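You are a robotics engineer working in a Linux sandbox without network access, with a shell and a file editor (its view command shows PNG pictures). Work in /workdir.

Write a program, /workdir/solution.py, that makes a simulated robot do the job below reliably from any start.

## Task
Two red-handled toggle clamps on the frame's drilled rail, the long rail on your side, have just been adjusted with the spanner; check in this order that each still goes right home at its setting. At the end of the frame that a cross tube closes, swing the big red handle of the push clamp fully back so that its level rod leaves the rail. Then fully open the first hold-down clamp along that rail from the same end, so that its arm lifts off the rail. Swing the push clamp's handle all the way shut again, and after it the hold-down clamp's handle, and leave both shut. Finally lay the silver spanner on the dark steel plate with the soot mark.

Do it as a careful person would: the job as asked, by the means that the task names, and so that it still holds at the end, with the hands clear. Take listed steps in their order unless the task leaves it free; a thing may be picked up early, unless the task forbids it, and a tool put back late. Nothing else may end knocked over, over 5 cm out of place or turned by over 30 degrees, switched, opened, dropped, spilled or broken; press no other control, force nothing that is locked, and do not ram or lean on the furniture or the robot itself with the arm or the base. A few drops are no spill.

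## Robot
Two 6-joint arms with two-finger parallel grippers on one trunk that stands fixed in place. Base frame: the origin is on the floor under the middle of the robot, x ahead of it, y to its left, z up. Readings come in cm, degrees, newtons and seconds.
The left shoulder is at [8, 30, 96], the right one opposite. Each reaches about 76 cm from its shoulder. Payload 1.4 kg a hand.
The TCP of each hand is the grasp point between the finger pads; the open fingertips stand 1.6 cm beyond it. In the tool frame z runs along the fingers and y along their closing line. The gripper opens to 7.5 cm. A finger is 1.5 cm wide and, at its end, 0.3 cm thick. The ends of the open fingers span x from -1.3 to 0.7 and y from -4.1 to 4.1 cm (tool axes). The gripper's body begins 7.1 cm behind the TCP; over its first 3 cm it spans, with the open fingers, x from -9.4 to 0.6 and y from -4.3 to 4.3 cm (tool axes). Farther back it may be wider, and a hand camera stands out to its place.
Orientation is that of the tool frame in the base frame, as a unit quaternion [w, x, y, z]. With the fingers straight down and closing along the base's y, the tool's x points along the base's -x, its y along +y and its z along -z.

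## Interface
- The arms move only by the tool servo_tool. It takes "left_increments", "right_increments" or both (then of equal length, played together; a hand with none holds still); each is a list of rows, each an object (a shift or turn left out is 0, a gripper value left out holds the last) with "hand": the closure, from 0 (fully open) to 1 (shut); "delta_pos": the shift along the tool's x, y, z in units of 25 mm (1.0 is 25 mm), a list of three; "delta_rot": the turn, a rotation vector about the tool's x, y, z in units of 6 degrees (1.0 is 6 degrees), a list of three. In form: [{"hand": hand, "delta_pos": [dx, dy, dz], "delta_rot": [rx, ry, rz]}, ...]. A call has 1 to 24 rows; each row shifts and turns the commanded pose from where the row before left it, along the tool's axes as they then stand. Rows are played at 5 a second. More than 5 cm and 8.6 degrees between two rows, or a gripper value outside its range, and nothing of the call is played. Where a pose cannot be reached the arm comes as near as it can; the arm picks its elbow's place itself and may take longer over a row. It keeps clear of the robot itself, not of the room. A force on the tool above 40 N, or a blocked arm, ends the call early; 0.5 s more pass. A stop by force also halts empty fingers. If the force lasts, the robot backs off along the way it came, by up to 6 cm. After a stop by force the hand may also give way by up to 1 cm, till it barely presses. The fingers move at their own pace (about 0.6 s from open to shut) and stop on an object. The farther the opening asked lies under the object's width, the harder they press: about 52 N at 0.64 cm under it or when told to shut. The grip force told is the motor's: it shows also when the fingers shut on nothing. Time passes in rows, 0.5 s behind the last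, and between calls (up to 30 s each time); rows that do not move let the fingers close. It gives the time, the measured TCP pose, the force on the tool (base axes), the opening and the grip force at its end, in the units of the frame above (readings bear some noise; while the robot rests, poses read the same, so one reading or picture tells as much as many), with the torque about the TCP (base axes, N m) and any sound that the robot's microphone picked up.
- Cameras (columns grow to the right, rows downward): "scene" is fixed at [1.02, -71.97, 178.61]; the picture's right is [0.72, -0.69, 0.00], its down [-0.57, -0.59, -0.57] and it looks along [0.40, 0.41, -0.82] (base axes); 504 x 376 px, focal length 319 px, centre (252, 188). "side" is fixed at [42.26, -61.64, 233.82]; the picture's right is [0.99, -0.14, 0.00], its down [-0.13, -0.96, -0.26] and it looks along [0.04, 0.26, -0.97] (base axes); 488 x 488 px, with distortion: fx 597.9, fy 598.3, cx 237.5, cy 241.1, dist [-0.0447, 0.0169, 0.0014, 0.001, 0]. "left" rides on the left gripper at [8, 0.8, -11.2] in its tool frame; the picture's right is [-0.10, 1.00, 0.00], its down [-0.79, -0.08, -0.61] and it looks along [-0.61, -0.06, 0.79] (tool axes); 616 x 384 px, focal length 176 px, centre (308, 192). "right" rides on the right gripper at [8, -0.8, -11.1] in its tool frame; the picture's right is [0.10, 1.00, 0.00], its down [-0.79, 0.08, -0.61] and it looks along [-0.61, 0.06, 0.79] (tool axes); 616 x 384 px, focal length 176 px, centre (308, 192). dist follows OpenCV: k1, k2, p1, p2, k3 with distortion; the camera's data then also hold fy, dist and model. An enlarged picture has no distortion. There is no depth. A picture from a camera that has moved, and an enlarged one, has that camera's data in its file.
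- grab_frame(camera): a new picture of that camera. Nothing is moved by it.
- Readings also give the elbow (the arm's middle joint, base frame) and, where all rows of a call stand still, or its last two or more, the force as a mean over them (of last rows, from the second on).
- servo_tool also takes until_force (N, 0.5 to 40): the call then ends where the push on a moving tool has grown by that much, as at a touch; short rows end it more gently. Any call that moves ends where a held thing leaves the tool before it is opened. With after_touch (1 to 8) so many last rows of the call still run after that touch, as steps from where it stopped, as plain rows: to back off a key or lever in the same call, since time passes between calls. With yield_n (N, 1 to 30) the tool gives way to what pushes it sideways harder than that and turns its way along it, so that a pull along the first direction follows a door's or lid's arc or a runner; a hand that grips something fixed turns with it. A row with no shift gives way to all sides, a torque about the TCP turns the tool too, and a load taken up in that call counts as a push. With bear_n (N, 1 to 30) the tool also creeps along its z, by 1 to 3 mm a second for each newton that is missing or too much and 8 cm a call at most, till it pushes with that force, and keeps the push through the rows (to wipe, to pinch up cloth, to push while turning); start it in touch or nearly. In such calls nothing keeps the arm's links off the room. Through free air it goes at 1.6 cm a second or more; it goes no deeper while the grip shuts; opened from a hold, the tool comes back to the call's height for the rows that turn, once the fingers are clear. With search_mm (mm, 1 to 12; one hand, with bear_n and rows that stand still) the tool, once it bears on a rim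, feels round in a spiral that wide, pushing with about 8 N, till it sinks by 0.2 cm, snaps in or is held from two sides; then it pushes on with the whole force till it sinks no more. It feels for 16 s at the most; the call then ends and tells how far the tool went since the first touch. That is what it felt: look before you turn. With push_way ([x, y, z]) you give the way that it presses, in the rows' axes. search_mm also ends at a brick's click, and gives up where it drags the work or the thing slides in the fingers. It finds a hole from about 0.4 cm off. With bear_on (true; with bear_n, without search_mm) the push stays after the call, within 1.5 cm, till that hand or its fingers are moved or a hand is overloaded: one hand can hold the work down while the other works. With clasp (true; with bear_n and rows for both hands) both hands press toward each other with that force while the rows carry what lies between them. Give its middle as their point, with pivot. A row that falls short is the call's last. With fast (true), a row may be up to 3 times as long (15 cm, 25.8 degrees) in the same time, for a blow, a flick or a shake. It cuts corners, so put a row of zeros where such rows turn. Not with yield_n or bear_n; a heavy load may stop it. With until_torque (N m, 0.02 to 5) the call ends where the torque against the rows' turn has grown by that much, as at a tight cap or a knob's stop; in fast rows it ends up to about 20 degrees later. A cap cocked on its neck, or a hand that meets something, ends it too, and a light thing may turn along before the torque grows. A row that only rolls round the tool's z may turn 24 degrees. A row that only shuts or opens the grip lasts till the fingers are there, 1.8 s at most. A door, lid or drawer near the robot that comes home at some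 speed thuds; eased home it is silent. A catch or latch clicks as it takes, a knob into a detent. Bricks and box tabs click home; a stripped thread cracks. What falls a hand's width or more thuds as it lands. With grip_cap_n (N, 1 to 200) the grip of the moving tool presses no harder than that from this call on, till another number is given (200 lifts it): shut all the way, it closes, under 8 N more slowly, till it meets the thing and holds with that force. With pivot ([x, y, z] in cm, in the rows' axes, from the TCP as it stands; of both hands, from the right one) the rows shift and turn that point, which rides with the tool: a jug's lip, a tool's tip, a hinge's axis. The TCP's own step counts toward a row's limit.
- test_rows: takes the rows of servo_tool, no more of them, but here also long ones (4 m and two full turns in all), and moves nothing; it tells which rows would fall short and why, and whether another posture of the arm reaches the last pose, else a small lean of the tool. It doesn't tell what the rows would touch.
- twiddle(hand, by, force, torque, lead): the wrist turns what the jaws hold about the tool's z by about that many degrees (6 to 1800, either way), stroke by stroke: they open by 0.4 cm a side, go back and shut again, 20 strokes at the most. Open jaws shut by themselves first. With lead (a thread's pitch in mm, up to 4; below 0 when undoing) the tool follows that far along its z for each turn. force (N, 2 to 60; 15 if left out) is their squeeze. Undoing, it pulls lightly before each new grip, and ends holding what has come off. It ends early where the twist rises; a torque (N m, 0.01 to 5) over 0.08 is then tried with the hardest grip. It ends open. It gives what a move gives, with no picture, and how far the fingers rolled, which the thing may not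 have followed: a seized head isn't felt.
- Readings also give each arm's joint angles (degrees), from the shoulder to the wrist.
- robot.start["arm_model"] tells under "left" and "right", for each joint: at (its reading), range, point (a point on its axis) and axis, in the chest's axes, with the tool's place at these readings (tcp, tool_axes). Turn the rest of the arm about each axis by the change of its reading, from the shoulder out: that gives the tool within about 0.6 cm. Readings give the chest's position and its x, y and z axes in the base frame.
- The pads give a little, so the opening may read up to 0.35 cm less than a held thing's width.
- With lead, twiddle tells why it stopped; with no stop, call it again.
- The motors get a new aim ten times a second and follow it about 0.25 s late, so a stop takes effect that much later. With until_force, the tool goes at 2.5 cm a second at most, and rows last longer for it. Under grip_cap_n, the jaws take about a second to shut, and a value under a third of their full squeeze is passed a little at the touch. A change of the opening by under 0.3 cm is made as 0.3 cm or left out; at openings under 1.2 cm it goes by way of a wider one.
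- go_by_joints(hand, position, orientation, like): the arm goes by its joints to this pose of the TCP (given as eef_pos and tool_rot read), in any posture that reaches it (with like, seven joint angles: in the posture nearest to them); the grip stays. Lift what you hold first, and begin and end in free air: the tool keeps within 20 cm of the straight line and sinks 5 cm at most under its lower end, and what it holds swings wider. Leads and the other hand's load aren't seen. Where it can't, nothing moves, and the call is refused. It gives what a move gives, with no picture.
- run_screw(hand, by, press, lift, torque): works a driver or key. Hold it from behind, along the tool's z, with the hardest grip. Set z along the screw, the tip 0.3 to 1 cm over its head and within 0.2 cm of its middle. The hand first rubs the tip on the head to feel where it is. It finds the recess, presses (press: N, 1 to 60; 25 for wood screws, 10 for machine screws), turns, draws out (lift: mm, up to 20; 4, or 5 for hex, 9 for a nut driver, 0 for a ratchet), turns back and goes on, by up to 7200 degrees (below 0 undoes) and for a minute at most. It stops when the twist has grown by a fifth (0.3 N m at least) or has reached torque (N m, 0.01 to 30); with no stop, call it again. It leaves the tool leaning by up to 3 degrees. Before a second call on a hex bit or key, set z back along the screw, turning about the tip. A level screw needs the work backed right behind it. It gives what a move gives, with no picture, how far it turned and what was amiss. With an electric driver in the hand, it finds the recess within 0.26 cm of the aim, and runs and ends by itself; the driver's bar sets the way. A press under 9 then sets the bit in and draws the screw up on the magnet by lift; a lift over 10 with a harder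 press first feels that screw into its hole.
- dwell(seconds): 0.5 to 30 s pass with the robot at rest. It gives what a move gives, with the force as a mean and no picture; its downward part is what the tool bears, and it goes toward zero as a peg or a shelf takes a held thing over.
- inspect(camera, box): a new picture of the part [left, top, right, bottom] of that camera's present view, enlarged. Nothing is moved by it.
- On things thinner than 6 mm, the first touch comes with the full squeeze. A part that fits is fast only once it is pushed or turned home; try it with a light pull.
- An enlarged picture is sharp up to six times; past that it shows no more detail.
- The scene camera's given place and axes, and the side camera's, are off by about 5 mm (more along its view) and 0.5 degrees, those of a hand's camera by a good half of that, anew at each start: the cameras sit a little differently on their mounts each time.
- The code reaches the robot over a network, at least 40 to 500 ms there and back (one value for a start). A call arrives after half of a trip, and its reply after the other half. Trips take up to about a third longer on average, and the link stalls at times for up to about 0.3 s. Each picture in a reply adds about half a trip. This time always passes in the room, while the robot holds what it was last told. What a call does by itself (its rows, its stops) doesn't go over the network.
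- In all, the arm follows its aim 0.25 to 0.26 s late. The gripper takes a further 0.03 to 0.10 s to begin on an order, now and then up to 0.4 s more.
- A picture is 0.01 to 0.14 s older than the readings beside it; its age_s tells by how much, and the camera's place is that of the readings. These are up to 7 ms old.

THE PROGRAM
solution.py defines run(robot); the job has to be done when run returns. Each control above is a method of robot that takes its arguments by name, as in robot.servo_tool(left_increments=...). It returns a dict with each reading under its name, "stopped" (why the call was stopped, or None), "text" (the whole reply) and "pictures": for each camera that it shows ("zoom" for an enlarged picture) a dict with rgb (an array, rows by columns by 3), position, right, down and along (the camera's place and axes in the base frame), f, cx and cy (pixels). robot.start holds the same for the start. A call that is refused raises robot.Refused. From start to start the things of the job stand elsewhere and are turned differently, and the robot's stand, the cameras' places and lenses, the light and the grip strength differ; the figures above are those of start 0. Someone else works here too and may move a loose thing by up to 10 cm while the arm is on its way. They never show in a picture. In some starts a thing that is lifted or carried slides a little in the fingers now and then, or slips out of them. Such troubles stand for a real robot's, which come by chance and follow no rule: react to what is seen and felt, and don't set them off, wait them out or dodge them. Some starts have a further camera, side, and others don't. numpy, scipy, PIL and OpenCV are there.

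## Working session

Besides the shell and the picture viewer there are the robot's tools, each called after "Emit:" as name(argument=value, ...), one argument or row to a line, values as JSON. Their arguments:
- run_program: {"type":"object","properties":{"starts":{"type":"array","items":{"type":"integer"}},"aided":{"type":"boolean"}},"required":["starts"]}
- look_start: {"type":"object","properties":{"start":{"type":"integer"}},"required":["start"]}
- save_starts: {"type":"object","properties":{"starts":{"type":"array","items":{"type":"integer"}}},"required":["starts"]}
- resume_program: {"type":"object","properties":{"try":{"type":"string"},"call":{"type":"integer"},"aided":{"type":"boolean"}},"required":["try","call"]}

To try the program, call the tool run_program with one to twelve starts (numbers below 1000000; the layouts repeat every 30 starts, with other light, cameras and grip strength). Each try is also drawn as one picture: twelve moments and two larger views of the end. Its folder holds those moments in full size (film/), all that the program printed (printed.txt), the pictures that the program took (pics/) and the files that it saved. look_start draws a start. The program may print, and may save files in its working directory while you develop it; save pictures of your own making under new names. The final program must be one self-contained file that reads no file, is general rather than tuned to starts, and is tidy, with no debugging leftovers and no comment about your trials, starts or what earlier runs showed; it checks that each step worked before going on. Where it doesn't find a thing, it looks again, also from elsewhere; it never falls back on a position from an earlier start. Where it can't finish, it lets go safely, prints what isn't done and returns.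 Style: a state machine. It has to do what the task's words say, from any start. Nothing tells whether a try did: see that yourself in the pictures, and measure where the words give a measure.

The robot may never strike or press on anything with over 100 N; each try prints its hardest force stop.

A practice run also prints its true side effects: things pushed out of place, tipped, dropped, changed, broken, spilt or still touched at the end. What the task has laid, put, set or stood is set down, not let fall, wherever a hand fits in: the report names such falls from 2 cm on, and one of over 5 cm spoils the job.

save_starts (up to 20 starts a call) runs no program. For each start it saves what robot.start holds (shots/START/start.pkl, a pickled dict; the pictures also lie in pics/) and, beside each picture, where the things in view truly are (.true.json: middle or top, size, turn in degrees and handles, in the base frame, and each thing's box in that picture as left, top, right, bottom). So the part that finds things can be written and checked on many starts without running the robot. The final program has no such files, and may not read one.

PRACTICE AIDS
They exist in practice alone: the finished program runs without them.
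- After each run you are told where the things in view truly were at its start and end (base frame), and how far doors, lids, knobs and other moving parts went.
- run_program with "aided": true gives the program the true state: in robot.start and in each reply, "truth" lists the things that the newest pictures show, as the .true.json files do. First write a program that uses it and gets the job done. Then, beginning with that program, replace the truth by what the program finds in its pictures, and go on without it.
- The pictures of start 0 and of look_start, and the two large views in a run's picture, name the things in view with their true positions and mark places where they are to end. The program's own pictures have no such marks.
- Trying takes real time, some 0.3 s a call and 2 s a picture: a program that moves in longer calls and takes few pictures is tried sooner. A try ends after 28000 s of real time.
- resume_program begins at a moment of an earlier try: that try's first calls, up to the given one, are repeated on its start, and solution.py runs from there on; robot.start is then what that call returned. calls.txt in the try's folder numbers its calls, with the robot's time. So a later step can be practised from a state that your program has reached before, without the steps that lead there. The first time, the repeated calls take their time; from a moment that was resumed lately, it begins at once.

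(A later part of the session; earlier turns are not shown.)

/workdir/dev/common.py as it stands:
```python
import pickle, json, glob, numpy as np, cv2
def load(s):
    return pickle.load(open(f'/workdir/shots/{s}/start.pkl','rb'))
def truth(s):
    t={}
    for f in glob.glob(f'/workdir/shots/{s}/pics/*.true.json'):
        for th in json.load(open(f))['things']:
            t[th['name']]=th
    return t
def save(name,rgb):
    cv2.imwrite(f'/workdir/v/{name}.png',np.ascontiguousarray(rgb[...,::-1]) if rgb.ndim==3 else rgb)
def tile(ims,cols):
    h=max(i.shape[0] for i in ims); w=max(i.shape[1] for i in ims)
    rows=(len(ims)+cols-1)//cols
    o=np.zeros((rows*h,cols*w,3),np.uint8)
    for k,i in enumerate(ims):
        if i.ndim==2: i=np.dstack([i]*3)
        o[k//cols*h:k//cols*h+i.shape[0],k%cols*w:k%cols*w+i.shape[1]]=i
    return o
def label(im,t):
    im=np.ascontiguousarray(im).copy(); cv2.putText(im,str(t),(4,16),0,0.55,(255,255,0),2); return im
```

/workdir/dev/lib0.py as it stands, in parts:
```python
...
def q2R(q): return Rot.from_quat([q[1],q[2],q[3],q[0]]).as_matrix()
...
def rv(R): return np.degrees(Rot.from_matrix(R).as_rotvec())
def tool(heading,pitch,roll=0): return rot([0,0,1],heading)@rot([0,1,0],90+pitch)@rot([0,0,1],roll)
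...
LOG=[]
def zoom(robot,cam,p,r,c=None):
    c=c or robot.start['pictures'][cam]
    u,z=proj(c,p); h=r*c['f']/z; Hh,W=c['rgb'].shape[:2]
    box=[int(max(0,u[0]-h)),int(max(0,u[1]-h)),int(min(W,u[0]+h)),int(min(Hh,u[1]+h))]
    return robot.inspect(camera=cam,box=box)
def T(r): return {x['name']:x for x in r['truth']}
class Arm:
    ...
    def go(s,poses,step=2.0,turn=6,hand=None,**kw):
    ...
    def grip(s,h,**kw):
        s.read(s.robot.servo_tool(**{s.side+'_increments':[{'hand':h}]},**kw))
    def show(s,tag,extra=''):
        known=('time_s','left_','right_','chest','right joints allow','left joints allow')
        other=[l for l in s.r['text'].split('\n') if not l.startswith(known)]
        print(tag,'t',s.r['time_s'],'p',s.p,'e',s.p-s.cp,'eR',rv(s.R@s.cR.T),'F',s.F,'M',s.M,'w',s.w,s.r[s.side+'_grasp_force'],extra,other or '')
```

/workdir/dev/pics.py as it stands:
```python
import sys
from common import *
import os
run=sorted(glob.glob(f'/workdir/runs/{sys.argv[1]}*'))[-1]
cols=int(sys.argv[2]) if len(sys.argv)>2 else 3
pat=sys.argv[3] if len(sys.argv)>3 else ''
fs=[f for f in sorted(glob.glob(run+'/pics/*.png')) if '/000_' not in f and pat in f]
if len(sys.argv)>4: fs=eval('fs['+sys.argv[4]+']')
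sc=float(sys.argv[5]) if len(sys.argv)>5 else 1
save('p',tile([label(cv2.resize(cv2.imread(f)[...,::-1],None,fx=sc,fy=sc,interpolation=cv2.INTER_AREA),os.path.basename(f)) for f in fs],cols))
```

View /workdir/v/p.png

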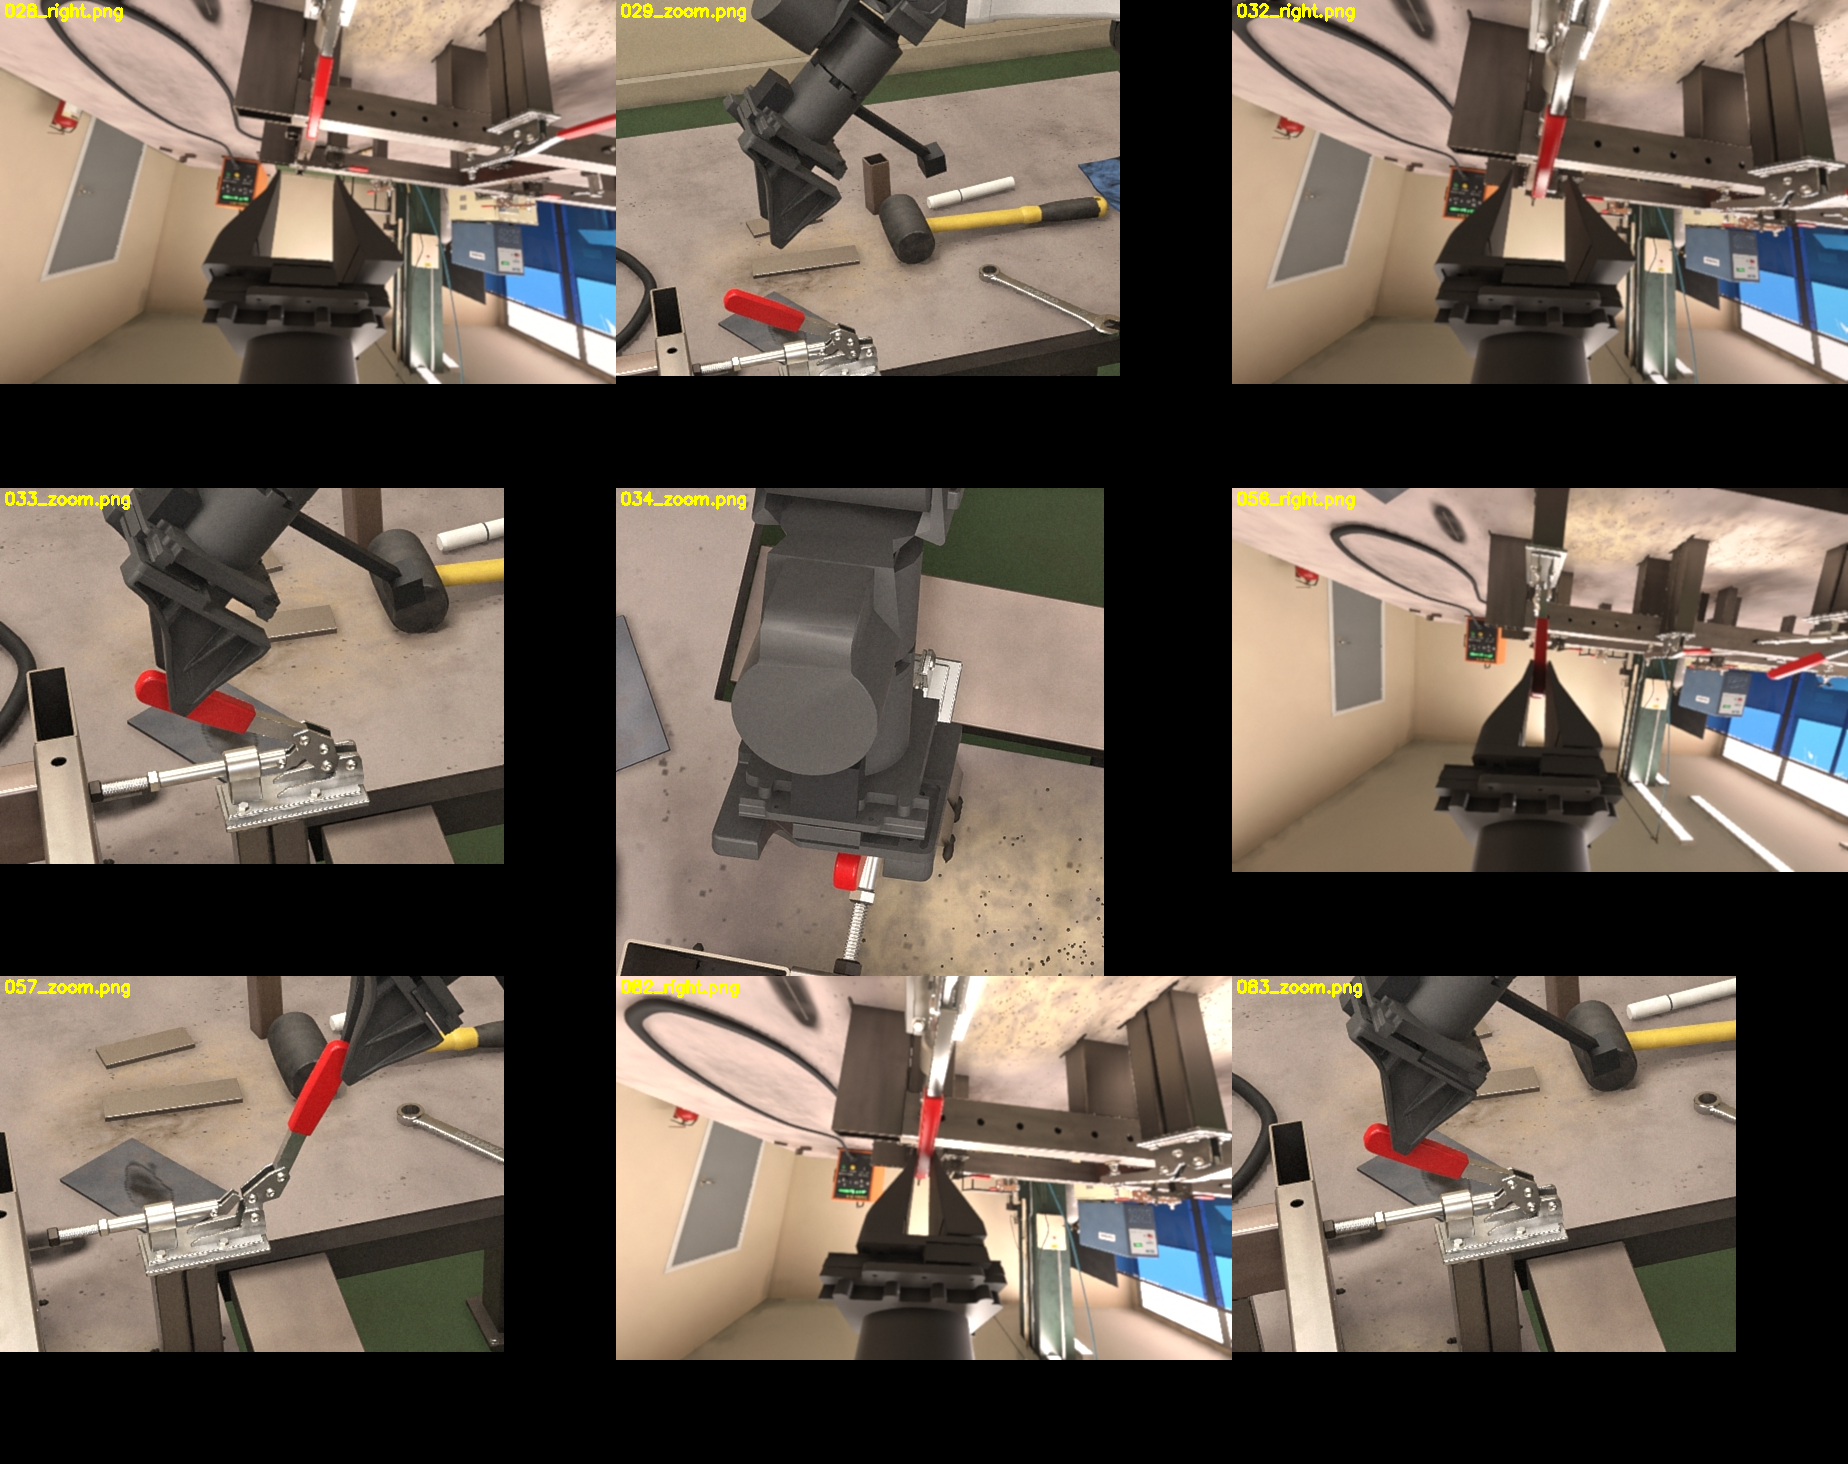

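```bash
cd /workdir; cat > dev/kin.py <<'E'
def about(axis, deg):
    """Rotation matrices about the base axis 0, 1 or 2, for an angle or an array of angles."""
    a = np.radians(np.asarray(deg, float))
    i, j = (axis + 1) % 3, (axis + 2) % 3
    m = np.zeros(a.shape + (3, 3))
    m[..., axis, axis] = 1
    m[..., i, i] = m[..., j, j] = np.cos(a)
    m[..., j, i], m[..., i, j] = np.sin(a), -np.sin(a)
    return m


def wrap(deg):
    return (np.asarray(deg) + 180) % 360 - 180


class Kinematics:
    """Closed-form model of one arm: a yaw joint, three pitch joints, wrist yaw and roll."""

    USED = [0, 1, 3, 4, 5, 6]

    def __init__(self, start, side):
        model = start['arm_model'][side]
        at, axes, points = (np.array(model[k], float)[self.USED] for k in ('at', 'axis', 'point'))
        chest = np.array(start['chest position'])
        points, tcp = points + chest, np.array(model['tcp']) + chest
        mirror = np.sign(axes[0][2])
        self.sign = np.array([mirror, 1, 1, 1, mirror, mirror])
        self.zero = np.array([0, 0, 0, 0, 90, 0])
        self.limits = np.sort((np.array(model['range'])[self.USED].T - self.zero) * self.sign, axis=0)
        q = (at - self.zero) * self.sign
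        frames = self.frames(q)
        self.base = points[0]
        self.links = [frames[i].T @ (points[i + 1] - points[i]) * [1, 0, 1] for i in range(4)]
        self.links[3][0] = 0
        self.links.append(frames[5].T @ (tcp - points[3] - frames[3] @ self.links[3]))

    def angles(self, reading):
        return (np.array(reading, float)[self.USED] - self.zero) * self.sign

    @staticmethod
    def frames(q):
        out, frame = [], np.eye(3)
        for i, axis in enumerate((2, 1, 1, 1, 0, 2)):
            frame = frame @ about(axis, q[..., i])
            out.append(frame)
        return out

    def chain(self, q):
        """Places of the shoulder, elbow, wrist pitch joint, wrist centre and TCP, and the links' frames."""
        frames, places, place = self.frames(q), [], self.base
        for frame, link in zip(frames[:4] + frames[5:], self.links):
            place = place + frame @ link
            places.append(place)
        return places, frames

    def forward(self, q):
        places, frames = self.chain(q)
        return places[-1], frames[-1]

    def inverse(self, p, R):
        """Elbow-up joint angles of poses, and how many degrees they stay inside the joints' ranges."""
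        shoulder, upper, fore, wrist, hand = self.links
        centre = p - R @ hand - self.base
        yaw = np.degrees(np.arctan2(centre[..., 1], centre[..., 0]))
        local = about(2, -yaw) @ R
        pitch = np.arctan2(local[..., 0, 2], local[..., 2, 2])
        side = -np.degrees(np.arcsin(np.clip(local[..., 1, 2], -1, 1)))
        roll = np.degrees(np.arctan2(local[..., 1, 0], local[..., 1, 1]))
        out = np.hypot(centre[..., 0], centre[..., 1]) - shoulder[0] - wrist[2] * np.sin(pitch)
        up = centre[..., 2] - shoulder[2] - wrist[2] * np.cos(pitch)
        a, b, span = np.linalg.norm(upper), np.linalg.norm(fore), np.hypot(out, up)
        bend = np.arccos(np.clip((span ** 2 - a * a - b * b) / (2 * a * b), -1, 1))
        lean = np.arctan2(out, up) - np.arctan2(b * np.sin(bend), a + b * np.cos(bend))
        first = lean - np.arctan2(upper[0], upper[2])
        second = lean + bend - np.arctan2(fore[0], fore[2]) - first
        q = np.stack([yaw, np.degrees(first), np.degrees(second),
                      wrap(np.degrees(pitch - first - second)), side, roll], -1)
        room = np.minimum(q - self.limits[0], self.limits[1] - q).min(-1)
        return q, np.minimum(room, 10 * (a + b - span))

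    def jacobian(self, q):
        """TCP motion (m and rad) for a radian of each joint."""
        places, frames = self.chain(q)
        origins = [self.base] + places[:4] + [places[3]]
        axes = [frame[:, axis] for frame, axis in zip(frames, (2, 1, 1, 1, 0, 2))]
        return np.array([np.r_[np.cross(w, places[4] - o) / 100, w] for w, o in zip(axes, origins)]).T
E
cd dev; cat lib0.py kin.py > k.py; python3 -c "
from common import *
from k import *
for s in [0,11,25,5]:
  for side in ['left','right']:
    d=load(s); K=Kinematics(load(0),side); q=K.angles(d[side+'_joint angles'])
    p,R=K.forward(q); print(s,side,p-d[side+'_eef_pos'],rv(R@q2R(d[side+'_tool_rot']).T),K.inverse(p,R)[0]-q,K.inverse(p,R)[1])
    K=Kinematics(d,side); print(K.links,K.base)
print(K.limits)
"
cat > e2.py <<'E'
def swing(robot,a,K,pose,th0,th1,name,step=6,n=40):
    def ang(): return T(a.r).get(name,{}).get('now')
    sg=np.sign(th1-th0); grid=np.arange(-30,150,0.25); pts=np.array([pose(g)[0] for g in grid])
    last=None; still=0
    off=np.zeros(6)
    for i in range(n):
        th=grid[np.argmin(np.linalg.norm(pts-a.p,axis=1))]
        qm=K.inverse(a.p,a.R)[0]; qc=K.inverse(a.cp,a.cR)[0]
        nxt=th+sg*step
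        qd=K.inverse(*pose(nxt))[0]
        off=np.clip(0.85*(qc-qm),-np.array([3,5,5,20,6,6]),np.array([3,5,5,20,6,6])); off[[0,4,5]]*=0.5
        a.go([K.forward(qd+off)],step=1.5)
        qm=K.inverse(a.p,a.R)[0]; qc=K.inverse(a.cp,a.cR)[0]
        tau=-K.jacobian(qm).T@np.r_[a.F,a.M]
        th2=grid[np.argmin(np.linalg.norm(pts-a.p,axis=1))]
        LOG.append((qc,qm,tau,a.F,a.M,a.p,a.R,ang()))
        other=[l for l in a.r['text'].split('\n') if not l.startswith(('time_s','left_','right_','chest','right joints allow','left joints allow'))]
        print(f'{th2:6.1f} true {ang()} p {a.p} dq {qc-qm} tau {tau} F {a.F} w {a.w}',other or '')
        still=still+1 if abs(th2-th)<step/5 and abs(th2-th1)<25 else 0
        if still>=3: break
def run(robot):
    a=Arm(robot,'right'); t=T(robot.start); K=Kinematics(robot.start,'right')
    P=np.array(t['near push clamp']['pivot'])
    a.go([([38,-30,104],tool(0,55))]); a.show('up')
    def H(ang,r=12.4): 
        th=np.radians(34.8+ang); return P+r*np.array([np.cos(th),0,np.sin(th)])+[0,0,0.5], tool(0,48-ang*0.2)
    p,R=H(0)
    a.go([(p+[-3,0,8],R)],hand=0.4); a.show('pre')
    a.go([(p-[0,0,0.7],R)],step=1); a.show('at')
    a.grip(1,grip_cap_n=20); a.show('grip')
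    swing(robot,a,K,H,0,115,'near push clamp')
    robot.grab_frame(camera='right'); zoom(robot,'scene',P+[0,0,5],14)
    a.go([(a.p,a.R)]); a.grip(0.4); a.show('released',T(a.r)['near push clamp']['now'])
    a.go([(a.cp+[-4,0,5],a.cR),(a.cp+[-4,0,10],a.cR)])
    robot.grab_frame(camera='right'); zoom(robot,'scene',P+[0,0,5],14)
    Q=np.array(t['drilled rail near clamp']['pivot'])
    def G(ang,r=5.4): 
        th=np.radians(172.6-ang); return Q+r*np.array([np.cos(th),0,np.sin(th)])+[0,0,0.6], tool(0,30)
    p,R=G(0)
    a.go([(p+[-14,0,9],R),(p-6*R[:,2],R)]); a.show('pre')
    robot.grab_frame(camera='right'); zoom(robot,'scene',Q+[-4,0,0],12)
    a.go([(p,R)],step=1); a.go([(2*p-a.p,R)],step=1); a.show('at')
    a.grip(1,grip_cap_n=20); a.show('grip')
    robot.grab_frame(camera='right'); zoom(robot,'scene',Q+[-2,0,0],10)
    swing(robot,a,K,G,0,62,'drilled rail near clamp',step=8,n=25)
    robot.grab_frame(camera='right'); zoom(robot,'scene',Q+[-2,0,3],10)
    swing(robot,a,K,G,62,0,'drilled rail near clamp',step=8,n=25)
    zoom(robot,'scene',Q+[-2,0,3],10)
    a.go([(a.p,a.R)]); a.grip(0.4)
    a.go([(p-6*R[:,2],R)])
    pickle.dump(LOG,open('log.pkl','wb'))
E
cat k.py e2.py > ../solution.py
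```

```text
0 left [-0.02  0.05 -0.  ] [-0.04  0.04  0.12] [ 0.  0. -0.  0.  0.  0.] 28.099999999999966
[array([ 2.  , -0.  ,  4.09]), array([ 0. , -0. , 26.4]), array([-6. ,  0. , 24.5]), array([ 0. , -0. ,  7.4]), array([ 4.41, -0.  , 16.63])] [ 6.01 30.   91.91]
0 right [ 0.04 -0.    0.01] [ 0.06 -0.13 -0.12] [ 0. -0. -0.  0.  0.  0.] 27.999999999999943
[array([2.  , 0.  , 4.09]), array([ 0. , -0. , 26.4]), array([-6. ,  0. , 24.5]), array([ 0. , -0. ,  7.4]), array([ 4.4 , -0.01, 16.64])] [  6.01 -30.    91.91]
11 left [-0.03 -0.   -0.05] [0.06 0.15 0.02] [ 0.  0. -0.  0. -0.  0.] 28.099999999999994
[array([ 2.  , -0.  ,  4.09]), array([-0.  ,  0.  , 26.39]), array([-6.01,  0.  , 24.5 ]), array([ 0. , -0. ,  7.4]), array([ 4.4 , -0.  , 16.63])] [ 6.   30.   91.91]
11 right [ 0.02 -0.03  0.02] [-0.02 -0.01  0.02] [ 0.  0. -0. -0. -0.  0.] 29.30000000000001
[array([2.  , 0.  , 4.09]), array([ 0. , -0. , 26.4]), array([-6. , -0. , 24.5]), array([ 0. , -0. ,  7.4]), array([ 4.4 , -0.01, 16.63])] [  6.   -30.    91.91]
25 left [0.01 0.01 0.01] [-0.07 -0.02  0.03] [ 0.  0.  0. -0.  0. -0.] 10.799999999999983
[array([ 2.  , -0.  ,  4.09]), array([-0. , -0. , 26.4]), array([-6. ,  0. , 24.5]), array([ 0. , -0. ,  7.4]), array([ 4.39, -0.  , 16.63])] [ 5.98 30.01 91.9 ]
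25 right [ 0.01 -0.02 -0.02] [-0.01  0.06  0.04] [-0.  0.  0. -0. -0. -0.] 11.300000000000011
[array([2.  , 0.  , 4.09]), array([ 0. , -0. , 26.4]), array([-6.01,  0.  , 24.5 ]), array([ 0. , -0. ,  7.4]), array([ 4.4 , -0.01, 16.63])] [  5.98 -29.99  91.9 ]
5 left [ 0.02 -0.   -0.02] [-0.01  0.11  0.04] [ 0. -0. -0.  0.  0.  0.] 28.299999999999983
[array([ 2.  , -0.  ,  4.09]), array([-0.01, -0.  , 26.39]), array([-6. ,  0. , 24.5]), array([0. , 0. , 7.4]), array([ 4.39,  0.  , 16.63])] [ 6.01 30.01 91.91]
5 right [ 0.    0.03 -0.03] [ 0.06  0.03 -0.01] [ 0. -0.  0. -0.  0.  0.] 28.30000000000001
[array([ 2.  , -0.  ,  4.09]), array([ 0. ,  0. , 26.4]), array([-6. ,  0. , 24.5]), array([ 0. , -0. ,  7.4]), array([ 4.41, -0.01, 16.63])] [  6.01 -29.99  91.91]
[[-148.  -88.    2.  -88.  -88. -118.]
 [ 173.  118.  175.   88.   88.  118.]]
```

Emit:
run_program(
  starts=[18],
  aided=true,
)

```text
start 18: the program ran to its end; ended at 85 s after 81 calls; force stops 0; side effects: none; picture: runs/005_start18/film.png
truly, at the start (base frame, cm): near push clamp middle [60.7, -27.6, 95.4], turned to -0.0 degrees (shut 0.0, open 115.0); drilled rail near clamp middle [61.3, 0.4, 96.2], turned to -0.0 degrees (shut 0.0, open 62.0); spanner middle [26.2, -47.9, 76.5], turned 125.0 degrees; wide test plate middle [58.8, -51.6, 76.2], turned 122.0 degrees; far push clamp middle [60.7, 24.8, 95.4], turned to -0.0 degrees (shut 0.0, open 115.0); near push clamp plunger middle [63.4, -27.6, 91.2], slid to 0.04 (shut 0.0, open 3.0); far push clamp plunger middle [63.4, 24.8, 91.2], slid to 0.04 (shut 0.0, open 3.0); drilled rail far clamp middle [61.3, 50.6, 96.2], turned to -0.0 degrees (shut 0.0, open 62.0); drilled steel rail middle [71.6, 45.5, 91.0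], turned 0.0 degrees; rubber mallet middle [27.0, -66.0, 78.9], turned 0.0 degrees; tape measure middle [8.0, -48.0, 79.3], turned 30.0 degrees; drilled rail far clamp bar middle [70.4, 50.6, 96.7], turned to 0.0 degrees (shut 0.0, open 90.0); long flat bar middle [54.0, -66.0, 76.3], turned -3.0 degrees; degreaser spray trigger middle [8.1, -58.5, 94.0], turned to -0.0 degrees (shut 0.0, open 20.0); drilled rail near clamp bar middle [70.1, 0.4, 96.2], turned to 0.0 degrees (shut 0.0, open 90.0); anti-spatter spray trigger middle [-0.1, -48.0, 94.0], turned to -0.0 degrees (shut 0.0, open 20.0)
truly, at the end (base frame, cm): near push clamp middle [46.8, -27.6, 96.8], turned to 99.3 degrees (shut 0.0, open 115.0); drilled rail near clamp middle [61.3, 0.4, 96.2], turned to -0.0 degrees (shut 0.0, open 62.0); spanner middle [26.2, -47.9, 76.5], turned 125.0 degrees; wide test plate middle [58.8, -51.6, 76.2], turned 122.0 degrees; drilled rail near clamp bar middle [70.1, 0.4, 96.2], turned to 0.0 degrees (shut 0.0, open 90.0); far push clamp middle [60.7, 24.8, 95.4], turned to -0.0 degrees (shut 0.0, open 115.0); far push clamp plunger middle [63.4, 24.8, 91.2], slid to 0.04 (shut 0.0, open 3.0); near push clamp plunger middle [61.3, -27.6, 91.2], slid to 2.19 (shut 0.0, open 3.0); drilled rail far clamp middle [61.3, 50.6, 96.2], turned to -0.0 degrees (shut 0.0, open 62.0); end tube clamp middle [83.0, -16.2, 96.2], turned to -0.0 degrees (shut 0.0, open 62.0); drilled steel rail middle [71.6, 45.6, 91.0], turned 0.0 degrees; drilled rail far clamp bar middle [70.4, 50.6, 96.7], turned to 0.0 degrees (shut 0.0, open 90.0); end tube clamp bar middle [83.0, -25.0, 96.2], turned to 0.0 degrees (shut 0.0, open 90.0); plain cross tube middle [83.6, 24.8, 91.0], turned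 0.0 degrees; cross tube clamp bar middle [83.8, 27.0, 96.2], turned to 0.0 degrees (shut 0.0, open 90.0); plain rail near clamp bar middle [97.5, 0.3, 96.2], turned to 0.0 degrees (shut 0.0, open 90.0)
truly, parts that move: near push clamp turns from 0 (shut) to 115 (open) degrees: -0 at the start, -0 to 99.3 on the way, 99.3 at the end; drilled rail near clamp turns from 0 (shut) to 62 (open) degrees: -0 at the start, -0 to -0 on the way, -0 at the end; far push clamp turns from 0 (shut) to 115 (open) degrees: -0 at the start, -0 to -0 on the way, -0 at the end; near push clamp plunger slides from 0 (shut) to 30 (open) mm: 0.4 at the start, 0.4 to 21.9 on the way, 21.9 at the end; far push clamp plunger slides from 0 (shut) to 30 (open) mm: 0.4 at the start, 0.4 to 0.4 on the way, 0.4 at the end; drilled rail far clamp turns from 0 (shut) to 62 (open) degrees: -0 at the start, -0 to -0 on the way, -0 at the end; drilled rail far clamp bar turns from 0 (shut) to 90 (open) degrees: 0 at the start, 0 to 0 on the way, 0 at the end; degreaser spray trigger turns from 0 (shut) to 20 (open) degrees: -0 at the start, -0 to -0 on the way, -0 at the end
4 97.22] dq [ 0.14 -2.08 -1.35 -2.87  0.77 -0.64] tau [-0.57 -1.8   0.17  0.81  0.56 -0.37] F [ 5.7  4.6 -3. ] w 1.73 
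   3.5 true -0.0 p [58.87  0.3  97.21] dq [ 0.23 -2.07 -1.58 -2.71  0.93 -0.51] tau [ 0.14 -1.78 -0.44  0.28  0.2  -0.28] F [ 3.5  2.1 -3.1] w 1.73 
   3.5 true -0.0 p [58.87  0.3  97.21] dq [ 0.27 -2.06 -1.78 -2.57  1.   -0.45] tau [-0.46 -2.23 -0.83  0.07  0.36 -0.27] F [ 2.6  2.7 -3.8] w 1.73 
   3.2 true -0.0 p [58.8   0.4  97.19] dq [ 0.15 -2.07 -1.95 -2.48  0.92 -0.52] tau [ 1.32 -4.13 -4.75 -2.71 -0.42  0.18] F [-7.5 -6.7 -7.5] w 1.73 
   3.5 true -0.0 p [58.84  0.34 97.22] dq [ 0.18 -2.1  -1.96 -2.53  0.9  -0.6 ] tau [ 0.2  -3.65 -2.91 -1.24  0.05 -0.09] F [-1.8 -1.1 -6.5] w 1.73 
   3.5 true -0.0 p [58.81  0.39 97.22] dq [ 0.12 -2.11 -2.03 -2.51  0.89 -0.57] tau [ 0.62 -4.41 -3.92 -1.86 -0.08 -0.  ] F [-3.6 -3.  -7.9] w 1.73 
   3.5 true -0.0 p [58.83  0.35 97.22] dq [ 0.15 -2.09 -2.14 -2.45  0.92 -0.52] tau [ 0.81 -4.2  -3.46 -1.55 -0.07 -0.  ] F [-1.9 -2.4 -7.4] w 1.73 
   3.5 true -0.0 p [58.83  0.35 97.22] dq [ 0.16 -2.07 -2.24 -2.4   0.94 -0.5 ] tau [ 0.67 -4.2  -3.34 -1.44 -0.01 -0.03] F [-1.5 -1.9 -7.4] w 1.73 
   3.8 true -0.0 p [58.82  0.37 97.23] dq [ 0.14 -2.07 -2.27 -2.4   0.93 -0.51] tau [ 0.98 -5.71 -5.11 -2.47 -0.14  0.07] F [ -4.5  -4.2 -10.1] w 1.73 
   3.8 true -0.0 p [58.82  0.36 97.23] dq [ 0.14 -2.04 -2.41 -2.33  0.92 -0.51] tau [ 0.71 -4.41 -3.91 -1.88 -0.14  0.04] F [-3.4 -3.  -7.8] w 1.73 
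   3.8 true -0.0 p [58.82  0.37 97.23] dq [ 0.12 -2.19 -2.08 -2.74  0.87 -0.58] tau [ 0.6  -4.69 -4.31 -2.14 -0.11  0.02] F [-4.5 -3.4 -8.3] w 1.73 
   3.8 true -0.0 p [58.82  0.37 97.25] dq [ 0.15 -2.24 -1.93 -2.97  1.03 -0.5 ] tau [ 0.29 -3.12 -1.63 -0.41  0.18  0.  ] F [ 2.9  1.3 -5. ] w 1.73 
   3.8 true -0.0 p [58.82  0.37 97.24] dq [ 0.16 -2.28 -1.82 -3.15  1.09 -0.47] tau [ 0.26 -3.06 -1.64 -0.42  0.18 -0.07] F [ 2.5  1.2 -5. ] w 1.73 
   3.8 true -0.0 p [58.82  0.38 97.24] dq [ 0.16 -2.33 -1.69 -3.32  1.11 -0.46] tau [-0.15 -3.14 -1.73 -0.46  0.28 -0.08] F [ 1.9  1.6 -5.2] w 1.73 
   3.0 true -0.0 p [58.75  0.47 97.18] dq [ 0.14 -1.56 -0.83 -3.36  0.85 -0.3 ] tau [-1.06  1.14  2.35  1.58  0.65 -0.27] F [6.1 5.4 2.3] w 1.73 
   2.0 true -0.0 p [58.83  0.36 97.07] dq [ 0.06 -0.89 -0.59 -2.56 -0.05 -0.13] tau [ 0.65 -0.14 -0.66 -0.46 -0.25 -0.07] F [-2.1 -2.3 -0.5] w 1.73 
   1.8 true -0.0 p [58.81  0.4  97.05] dq [-0.04 -0.28 -0.36 -1.86 -0.52 -0.05] tau [-0.92  1.44  2.07  1.25  0.4  -0.21] F [3.9 4.  2.7] w 1.73
```

```bash
cd /workdir; head -44 runs/005_start18/printed.txt | awk 'NR<5 || NR%2==0'; cd dev; python3 pics.py 005 4 zoom
```

```text
up t 2.2 p [ 38.   -29.91 103.75] e [ 0.    0.09 -0.25] eR [-0.03  0.7   0.11] F [3.  0.9 2.5] M [ 0.    0.08 -0.03] w 7.51 0.1  
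pre t 5.3 p [ 60.31 -27.86 106.05] e [-0.07 -0.26  0.27] eR [-0.12 -0.2   0.32] F [-11.7  -1.3  -5.9] M [ 0.   -0.07  0.06] w 4.51 0.1  
at t 8.1 p [ 63.28 -27.74  97.89] e [-0.1  -0.14  0.81] eR [-0.12 -0.45  0.32] F [-2.6 -0.2  1.8] M [-0.02  0.07  0.01] w 4.51 0.2  
grip t 11.3 p [ 63.19 -27.53  97.33] e [-0.19  0.07  0.25] eR [ 1.09  0.02 -0.93] F [7.1 1.2 3.3] M [ 0.22  0.15 -0.27] w 1.22 21.5  
  -0.2 true 0.3 p [ 63.09 -27.42  97.52] dq [ 0.02 -2.37  0.01  1.29  0.21 -2.3 ] tau [-0.42 -0.38  2.84  3.27  0.17 -0.55] F [15.4  2.1 -0.5] w 1.19 
   7.5 true 7.4 p [ 62.02 -27.61  98.73] dq [ 0.14 -2.62 -0.34  0.78  0.14 -2.82] tau [-0.42 -2.38 -1.48 -0.24  0.11 -0.62] F [ 0.5  1.7 -4.9] w 1.19 
  19.5 true 18.5 p [ 60.14 -27.44 100.4 ] dq [ 0.15 -2.33 -0.09 -1.12  0.58 -2.77] tau [-0.22 -0.68  1.58  1.9   0.03 -0.49] F [ 9.4  1.6 -0.7] w 1.19 
  29.0 true 26.8 p [ 58.48 -27.46 101.38] dq [ 0.08 -2.58 -0.48 -0.63  0.29 -2.86] tau [ 0.05 -1.    1.89  2.23 -0.03 -0.47] F [11.5  1.2 -1. ] w 1.19 
  40.5 true 37.3 p [ 56.24 -27.46 102.21] dq [ 0.17 -2.66 -0.41 -1.25  0.51 -2.87] tau [ 0.52 -2.51 -1.32 -0.06 -0.07 -0.3 ] F [ 3.2 -0.5 -5. ] w 1.19 
  51.8 true 47.8 p [ 53.9  -27.49 102.66] dq [ 0.28 -2.84 -0.27 -1.26  0.78 -2.85] tau [ 0.26 -1.81  0.69  1.33 -0.03 -0.46] F [ 9.1  0.6 -2.9] w 1.19 
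  64.0 true 59.1 p [ 51.33 -27.5  102.63] dq [ 0.41 -2.64 -0.45 -0.89  1.05 -2.52] tau [ 0.38 -1.84  0.72  1.27  0.02 -0.42] F [ 9.6  0.1 -3. ] w 1.19 
  76.2 true 70.4 p [ 48.78 -27.52 102.12] dq [ 0.49 -2.24 -0.6  -0.38  1.07 -2.63] tau [-0.04 -1.78  0.92  1.28  0.11 -0.42] F [10.4  1.2 -2.9] w 1.19 
  86.8 true 80.1 p [ 46.71 -27.52 101.27] dq [ 0.55 -2.08  0.1  -0.13  1.15 -2.42] tau [ 0.44 -1.48  1.09  1.28 -0.01 -0.39] F [10.4 -0.1 -2.8] w 1.19 
  95.2 true 87.8 p [ 45.16 -27.53 100.29] dq [ 0.54 -1.56  0.49  0.88  0.88 -2.44] tau [ 0.34 -0.7   1.23  1.06  0.02 -0.39] F [ 7.9 -0.1 -1.3] w 1.19 
 102.2 true 94.4 p [ 43.95 -27.55  99.3 ] dq [ 0.4  -0.5   0.57  2.    0.58 -2.27] tau [ 0.2  -0.36  2.24  1.52 -0.01 -0.39] F [10.4  0.7 -0.3] w 1.19 
 105.2 true 96.8 p [ 43.53 -27.53  98.81] dq [ 0.11  0.19  1.24  3.51 -0.15 -2.12] tau [ 0.37  1.25  2.51  1.43  0.04 -0.39] F [ 4.1 -0.8  3.1] w 1.19 
 107.0 true 98.4 p [ 43.27 -27.52  98.5 ] dq [ 0.05  0.93  1.74  4.85 -0.25 -2.15] tau [ 0.7   1.69  2.58  1.4  -0.2  -0.3 ] F [ 2.3 -1.6  4.2] w 1.16 
 108.0 true 99.1 p [ 43.15 -27.56  98.3 ] dq [ 0.26  1.49  2.17  5.93  0.04 -2.  ] tau [ 0.03  3.02  3.37  1.72  0.04 -0.36] F [-1.2  0.   7.5] w 1.19 
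pre t 47.7 p [53.21  0.09 99.95] e [-0.34 -0.31  0.05] eR [-0.26 -0.1  -0.02] F [-5.1 -2.5  0.2] M [-0.06  0.04 -0.03] w 4.48 0.1  
grip t 54.0 p [58.9   0.23 96.99] e [-0.1  -0.19  0.32] eR [-0.18 -0.16 -0.37] F [0.  0.9 1.6] M [-0.09  0.07 -0.12] w 1.73 17.9  
   2.2 true -0.0 p [58.8   0.38 97.1 ] dq [ 0.13 -0.18 -0.98 -0.47  0.65 -0.34] tau [ 0.57 -2.77 -3.4  -1.98 -0.32  0.13] F [-6.4 -4.6 -5.1] w 1.73 
   2.5 true -0.0 p [58.78  0.43 97.14] dq [ 0.07 -0.89 -0.96 -1.37  0.9  -0.46] tau [ 0.79 -1.92 -2.16 -1.23 -0.17  0.06] F [-3.  -3.2 -3.4] w 1.73 
   3.0 true -0.0 p [58.82  0.34 97.16] dq [ 0.12 -1.51 -0.73 -2.27  0.91 -0.53] tau [ 0.82 -2.16 -1.93 -0.88 -0.08 -0.07] F [-1.4 -2.3 -4. ] w 1.73 
   3.0 true -0.0 p [58.81  0.36 97.18] dq [ 0.13 -1.88 -0.78 -2.73  0.76 -0.63] tau [-0.1  -2.54 -1.86 -0.72  0.17 -0.08] F [-0.7 -0.1 -4.5] w 1.73 
```

View /workdir/v/p.png

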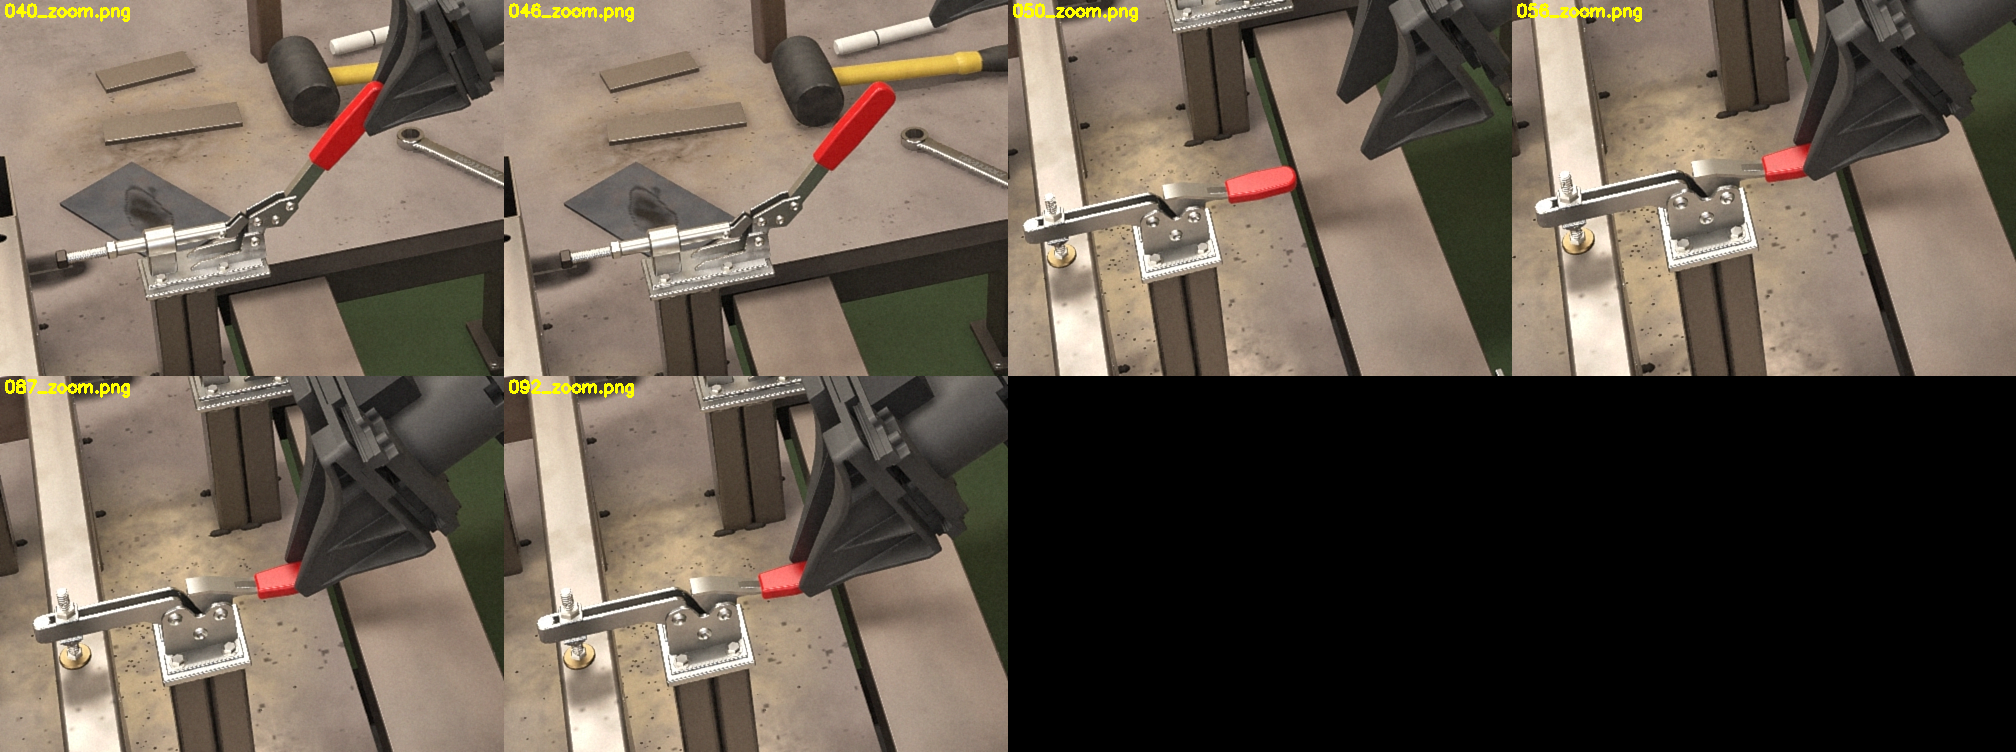

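```bash
cd /workdir/dev; cat > e3.py <<'E'
KP=np.array([80,80,80,10,10,10.])
def other(a): return [l for l in a.r['text'].split('\n') if not l.startswith(('time_s','left_','right_','chest','right joints allow','left joints allow'))] or ''
def swing(robot,a,K,pose,th0,th1,name,step=6,n=40,fmax=22):
    def ang(): return T(a.r).get(name,{}).get('now')
    sg=np.sign(th1-th0); grid=np.arange(-30,150,0.25); pts=np.array([pose(g)[0] for g in grid])
    f=0
    for i in range(n):
        th=grid[np.argmin(np.linalg.norm(pts-a.p,axis=1))]
        nxt=th+sg*step
        qd=K.inverse(*pose(nxt))[0]
        t=pose(nxt+sg)[0]-pose(nxt)[0]; t/=np.linalg.norm(t)
        off=np.degrees(K.jacobian(qd).T@np.r_[f*t,0,0,0]/KP)
        goal=K.forward(qd+off)
        a.go([goal,goal,goal,goal],step=2)
        qm=K.inverse(a.p,a.R)[0]; qc=K.inverse(a.cp,a.cR)[0]
        W=np.linalg.solve(K.jacobian(qm).T,np.radians(qc-qm)*KP)
        th2=grid[np.argmin(np.linalg.norm(pts-a.p,axis=1))]
        Fm=np.array(a.r.get('right_mean force',a.F))
        LOG.append((qc,qm,Fm,a.M,a.p,a.R,ang()))
        print(f'f {f:4.1f} {th2:6.1f} true {ang()} p {a.p} pitch {qm[1:4].sum()-90:.1f} dq {(qc-qm)[1:4]} W {W[[0,2,4]]} Fm {-Fm[[0,2]]} My {-a.M[1]} w {a.w}',other(a))
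        prog=sg*(th2-th)/step
        if f>=fmax and prog<0.25: break
        f=float(np.clip(f+3*np.clip(1-prog,-1.5,1),0,fmax))
def relax(a,R):
    a.go([(a.p,a.R)],step=1.5)
def run(robot):
    a=Arm(robot,'right'); t=T(robot.start); K=Kinematics(robot.start,'right')
    P=np.array(t['near push clamp']['pivot'])
    a.go([([38,-30,104],tool(0,55))]); a.show('up')
    def H(ang,r=13.0): 
        th=np.radians(34.8+ang); return P+r*np.array([np.cos(th),0,np.sin(th)])+[0,0,0.3], tool(0,48-ang*0.2)
    p,R=H(0)
    a.go([(p+[-3,0,8],R)],hand=0.4); a.show('pre')
    a.go([(p-[0,0,0.7],R)],step=1); a.show('at')
    a.grip(1,grip_cap_n=20); a.show('grip')
    swing(robot,a,K,H,0,115,'near push clamp',step=8,fmax=18)
    robot.grab_frame(camera='right'); zoom(robot,'scene',P+[0,0,5],14)
    relax(a,R); a.show('relaxed',T(a.r)['near push clamp']['now'])
    swing(robot,a,K,H,115,0,'near push clamp',step=8,fmax=18)
    zoom(robot,'scene',P+[0,0,5],14)
    relax(a,R); a.grip(0.4); a.show('released',T(a.r)['near push clamp']['now'])
    a.go([(p+[-5,0,8],R)])
    Q=np.array(t['drilled rail near clamp']['pivot'])
    def G(ang,r=5.4): 
        th=np.radians(172.6-ang); return Q+r*np.array([np.cos(th),0,np.sin(th)])+[0,0,0.6], tool(0,20+ang*0.25)
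    p,R=G(0)
    a.go([(p+[-14,0,9],R),(p-6*R[:,2],R)]); a.show('pre')
    robot.grab_frame(camera='right')
    a.go([(p,R)],step=1); a.go([(2*p-a.p,R)],step=1); a.show('at')
    a.grip(1,grip_cap_n=25); a.show('grip')
    robot.grab_frame(camera='right'); zoom(robot,'scene',Q+[-2,0,0],10)
    swing(robot,a,K,G,0,62,'drilled rail near clamp',step=8,n=25,fmax=25)
    robot.grab_frame(camera='right'); zoom(robot,'scene',Q+[-2,0,3],10)
    relax(a,R)
    swing(robot,a,K,G,62,0,'drilled rail near clamp',step=8,n=25,fmax=25)
    zoom(robot,'scene',Q+[-2,0,3],10)
    relax(a,R); a.grip(0.4)
    a.go([(p-6*R[:,2],R)])
    pickle.dump(LOG,open('log.pkl','wb'))
    print(' '*2000)
E
cat k.py e3.py > ../solution.py
```

```text
(no output)
```

Emit:
run_program(
  starts=[18],
  aided=true,
)

```text
start 18: the program ran to its end; ended at 189 s after 113 calls; force stops 0; side effects: none; picture: runs/006_start18/film.png
truly, at the start (base frame, cm): near push clamp middle [60.7, -27.6, 95.4], turned to -0.0 degrees (shut 0.0, open 115.0); drilled rail near clamp middle [61.3, 0.4, 96.2], turned to -0.0 degrees (shut 0.0, open 62.0); spanner middle [26.2, -47.9, 76.5], turned 125.0 degrees; wide test plate middle [58.8, -51.6, 76.2], turned 122.0 degrees; far push clamp middle [60.7, 24.8, 95.4], turned to -0.0 degrees (shut 0.0, open 115.0); near push clamp plunger middle [63.4, -27.6, 91.2], slid to 0.04 (shut 0.0, open 3.0); far push clamp plunger middle [63.4, 24.8, 91.2], slid to 0.04 (shut 0.0, open 3.0); drilled rail far clamp middle [61.3, 50.6, 96.2], turned to -0.0 degrees (shut 0.0, open 62.0); drilled steel rail middle [71.6, 45.5, 91.0], turned 0.0 degrees; rubber mallet middle [27.0, -66.0, 78.9], turned 0.0 degrees; tape measure middle [8.0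, -48.0, 79.3], turned 30.0 degrees; drilled rail far clamp bar middle [70.4, 50.6, 96.7], turned to 0.0 degrees (shut 0.0, open 90.0); long flat bar middle [54.0, -66.0, 76.3], turned -3.0 degrees; degreaser spray trigger middle [8.1, -58.5, 94.0], turned to -0.0 degrees (shut 0.0, open 20.0); drilled rail near clamp bar middle [70.1, 0.4, 96.2], turned to 0.0 degrees (shut 0.0, open 90.0); anti-spatter spray trigger middle [-0.1, -48.0, 94.0], turned to -0.0 degrees (shut 0.0, open 20.0)
truly, at the end (base frame, cm): near push clamp middle [60.7, -27.6, 95.4], turned to -0.0 degrees (shut 0.0, open 115.0); drilled rail near clamp middle [61.3, 0.4, 96.2], turned to -0.0 degrees (shut 0.0, open 62.0); spanner middle [26.2, -47.9, 76.5], turned 125.0 degrees; wide test plate middle [58.8, -51.6, 76.2], turned 122.0 degrees; drilled rail near clamp bar middle [70.1, 0.4, 96.2], turned to 0.0 degrees (shut 0.0, open 90.0); far push clamp middle [60.7, 24.8, 95.4], turned to -0.0 degrees (shut 0.0, open 115.0); far push clamp plunger middle [63.4, 24.8, 91.2], slid to 0.04 (shut 0.0, open 3.0); drilled rail far clamp middle [61.3, 50.6, 96.2], turned to -0.0 degrees (shut 0.0, open 62.0); near push clamp plunger middle [63.4, -27.6, 91.2], slid to 0.04 (shut 0.0, open 3.0); end tube clamp middle [83.0, -16.2, 96.2], turned to -0.0 degrees (shut 0.0, open 62.0); drilled steel rail middle [71.6, 45.6, 91.0], turned 0.0 degrees; drilled rail far clamp bar middle [70.4, 50.6, 96.7], turned to 0.0 degrees (shut 0.0, open 90.0); plain cross tube middle [83.6, 24.8, 91.0], turned 0.0 degrees; cross tube clamp bar middle [83.8, 27.0, 96.2], turned to 0.0 degrees (shut 0.0, open 90.0); end tube clamp bar middle [83.0, -25.0, 96.2], turned to 0.0 degrees (shut 0.0, open 90.0);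 plain rail near clamp bar middle [97.5, 0.3, 96.2], turned to 0.0 degrees (shut 0.0, open 90.0)
truly, parts that move: near push clamp turns from 0 (shut) to 115 (open) degrees: -0 at the start, -0 to 115 on the way, -0 at the end; drilled rail near clamp turns from 0 (shut) to 62 (open) degrees: -0 at the start, -0 to -0 on the way, -0 at the end; far push clamp turns from 0 (shut) to 115 (open) degrees: -0 at the start, -0 to -0 on the way, -0 at the end; near push clamp plunger slides from 0 (shut) to 30 (open) mm: 0.4 at the start, 0.4 to 30 on the way, 0.4 at the end; far push clamp plunger slides from 0 (shut) to 30 (open) mm: 0.4 at the start, 0.4 to 0.4 on the way, 0.4 at the end; drilled rail far clamp turns from 0 (shut) to 62 (open) degrees: -0 at the start, -0 to -0 on the way, -0 at the end; drilled rail far clamp bar turns from 0 (shut) to 90 (open) degrees: 0 at the start, 0 to 0 on the way, 0 at the end; degreaser spray trigger turns from 0 (shut) to 20 (open) degrees: -0 at the start, -0 to -0 on the way, -0 at the end
'stops so far: 9']
f 23.6  -30.0 true -0.0 p [56.16 -5.95 91.74] pitch 66.5 dq [-13.35  74.42 -84.  ] W [-4823.41 -2261.44 -1334.25] Fm [-8.6 -3.4] My -0.0 w 0.0 ['right hand out of reach, approached as far as the arm can: row 2 (row 2: joint 3 at its end (1 is at the shoulder); short by 1.3 cm and 2.0 degrees)', 'stops so far: 9']
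f 25.0  -30.0 true -0.0 p [55.53 -6.13 91.25] pitch 68.4 dq [-13.3   74.79 -84.54] W [-4917.64 -2265.99 -1348.22] Fm [-9.16 -4.72] My 0.02 w 0.0 ['stops so far: 9']
```

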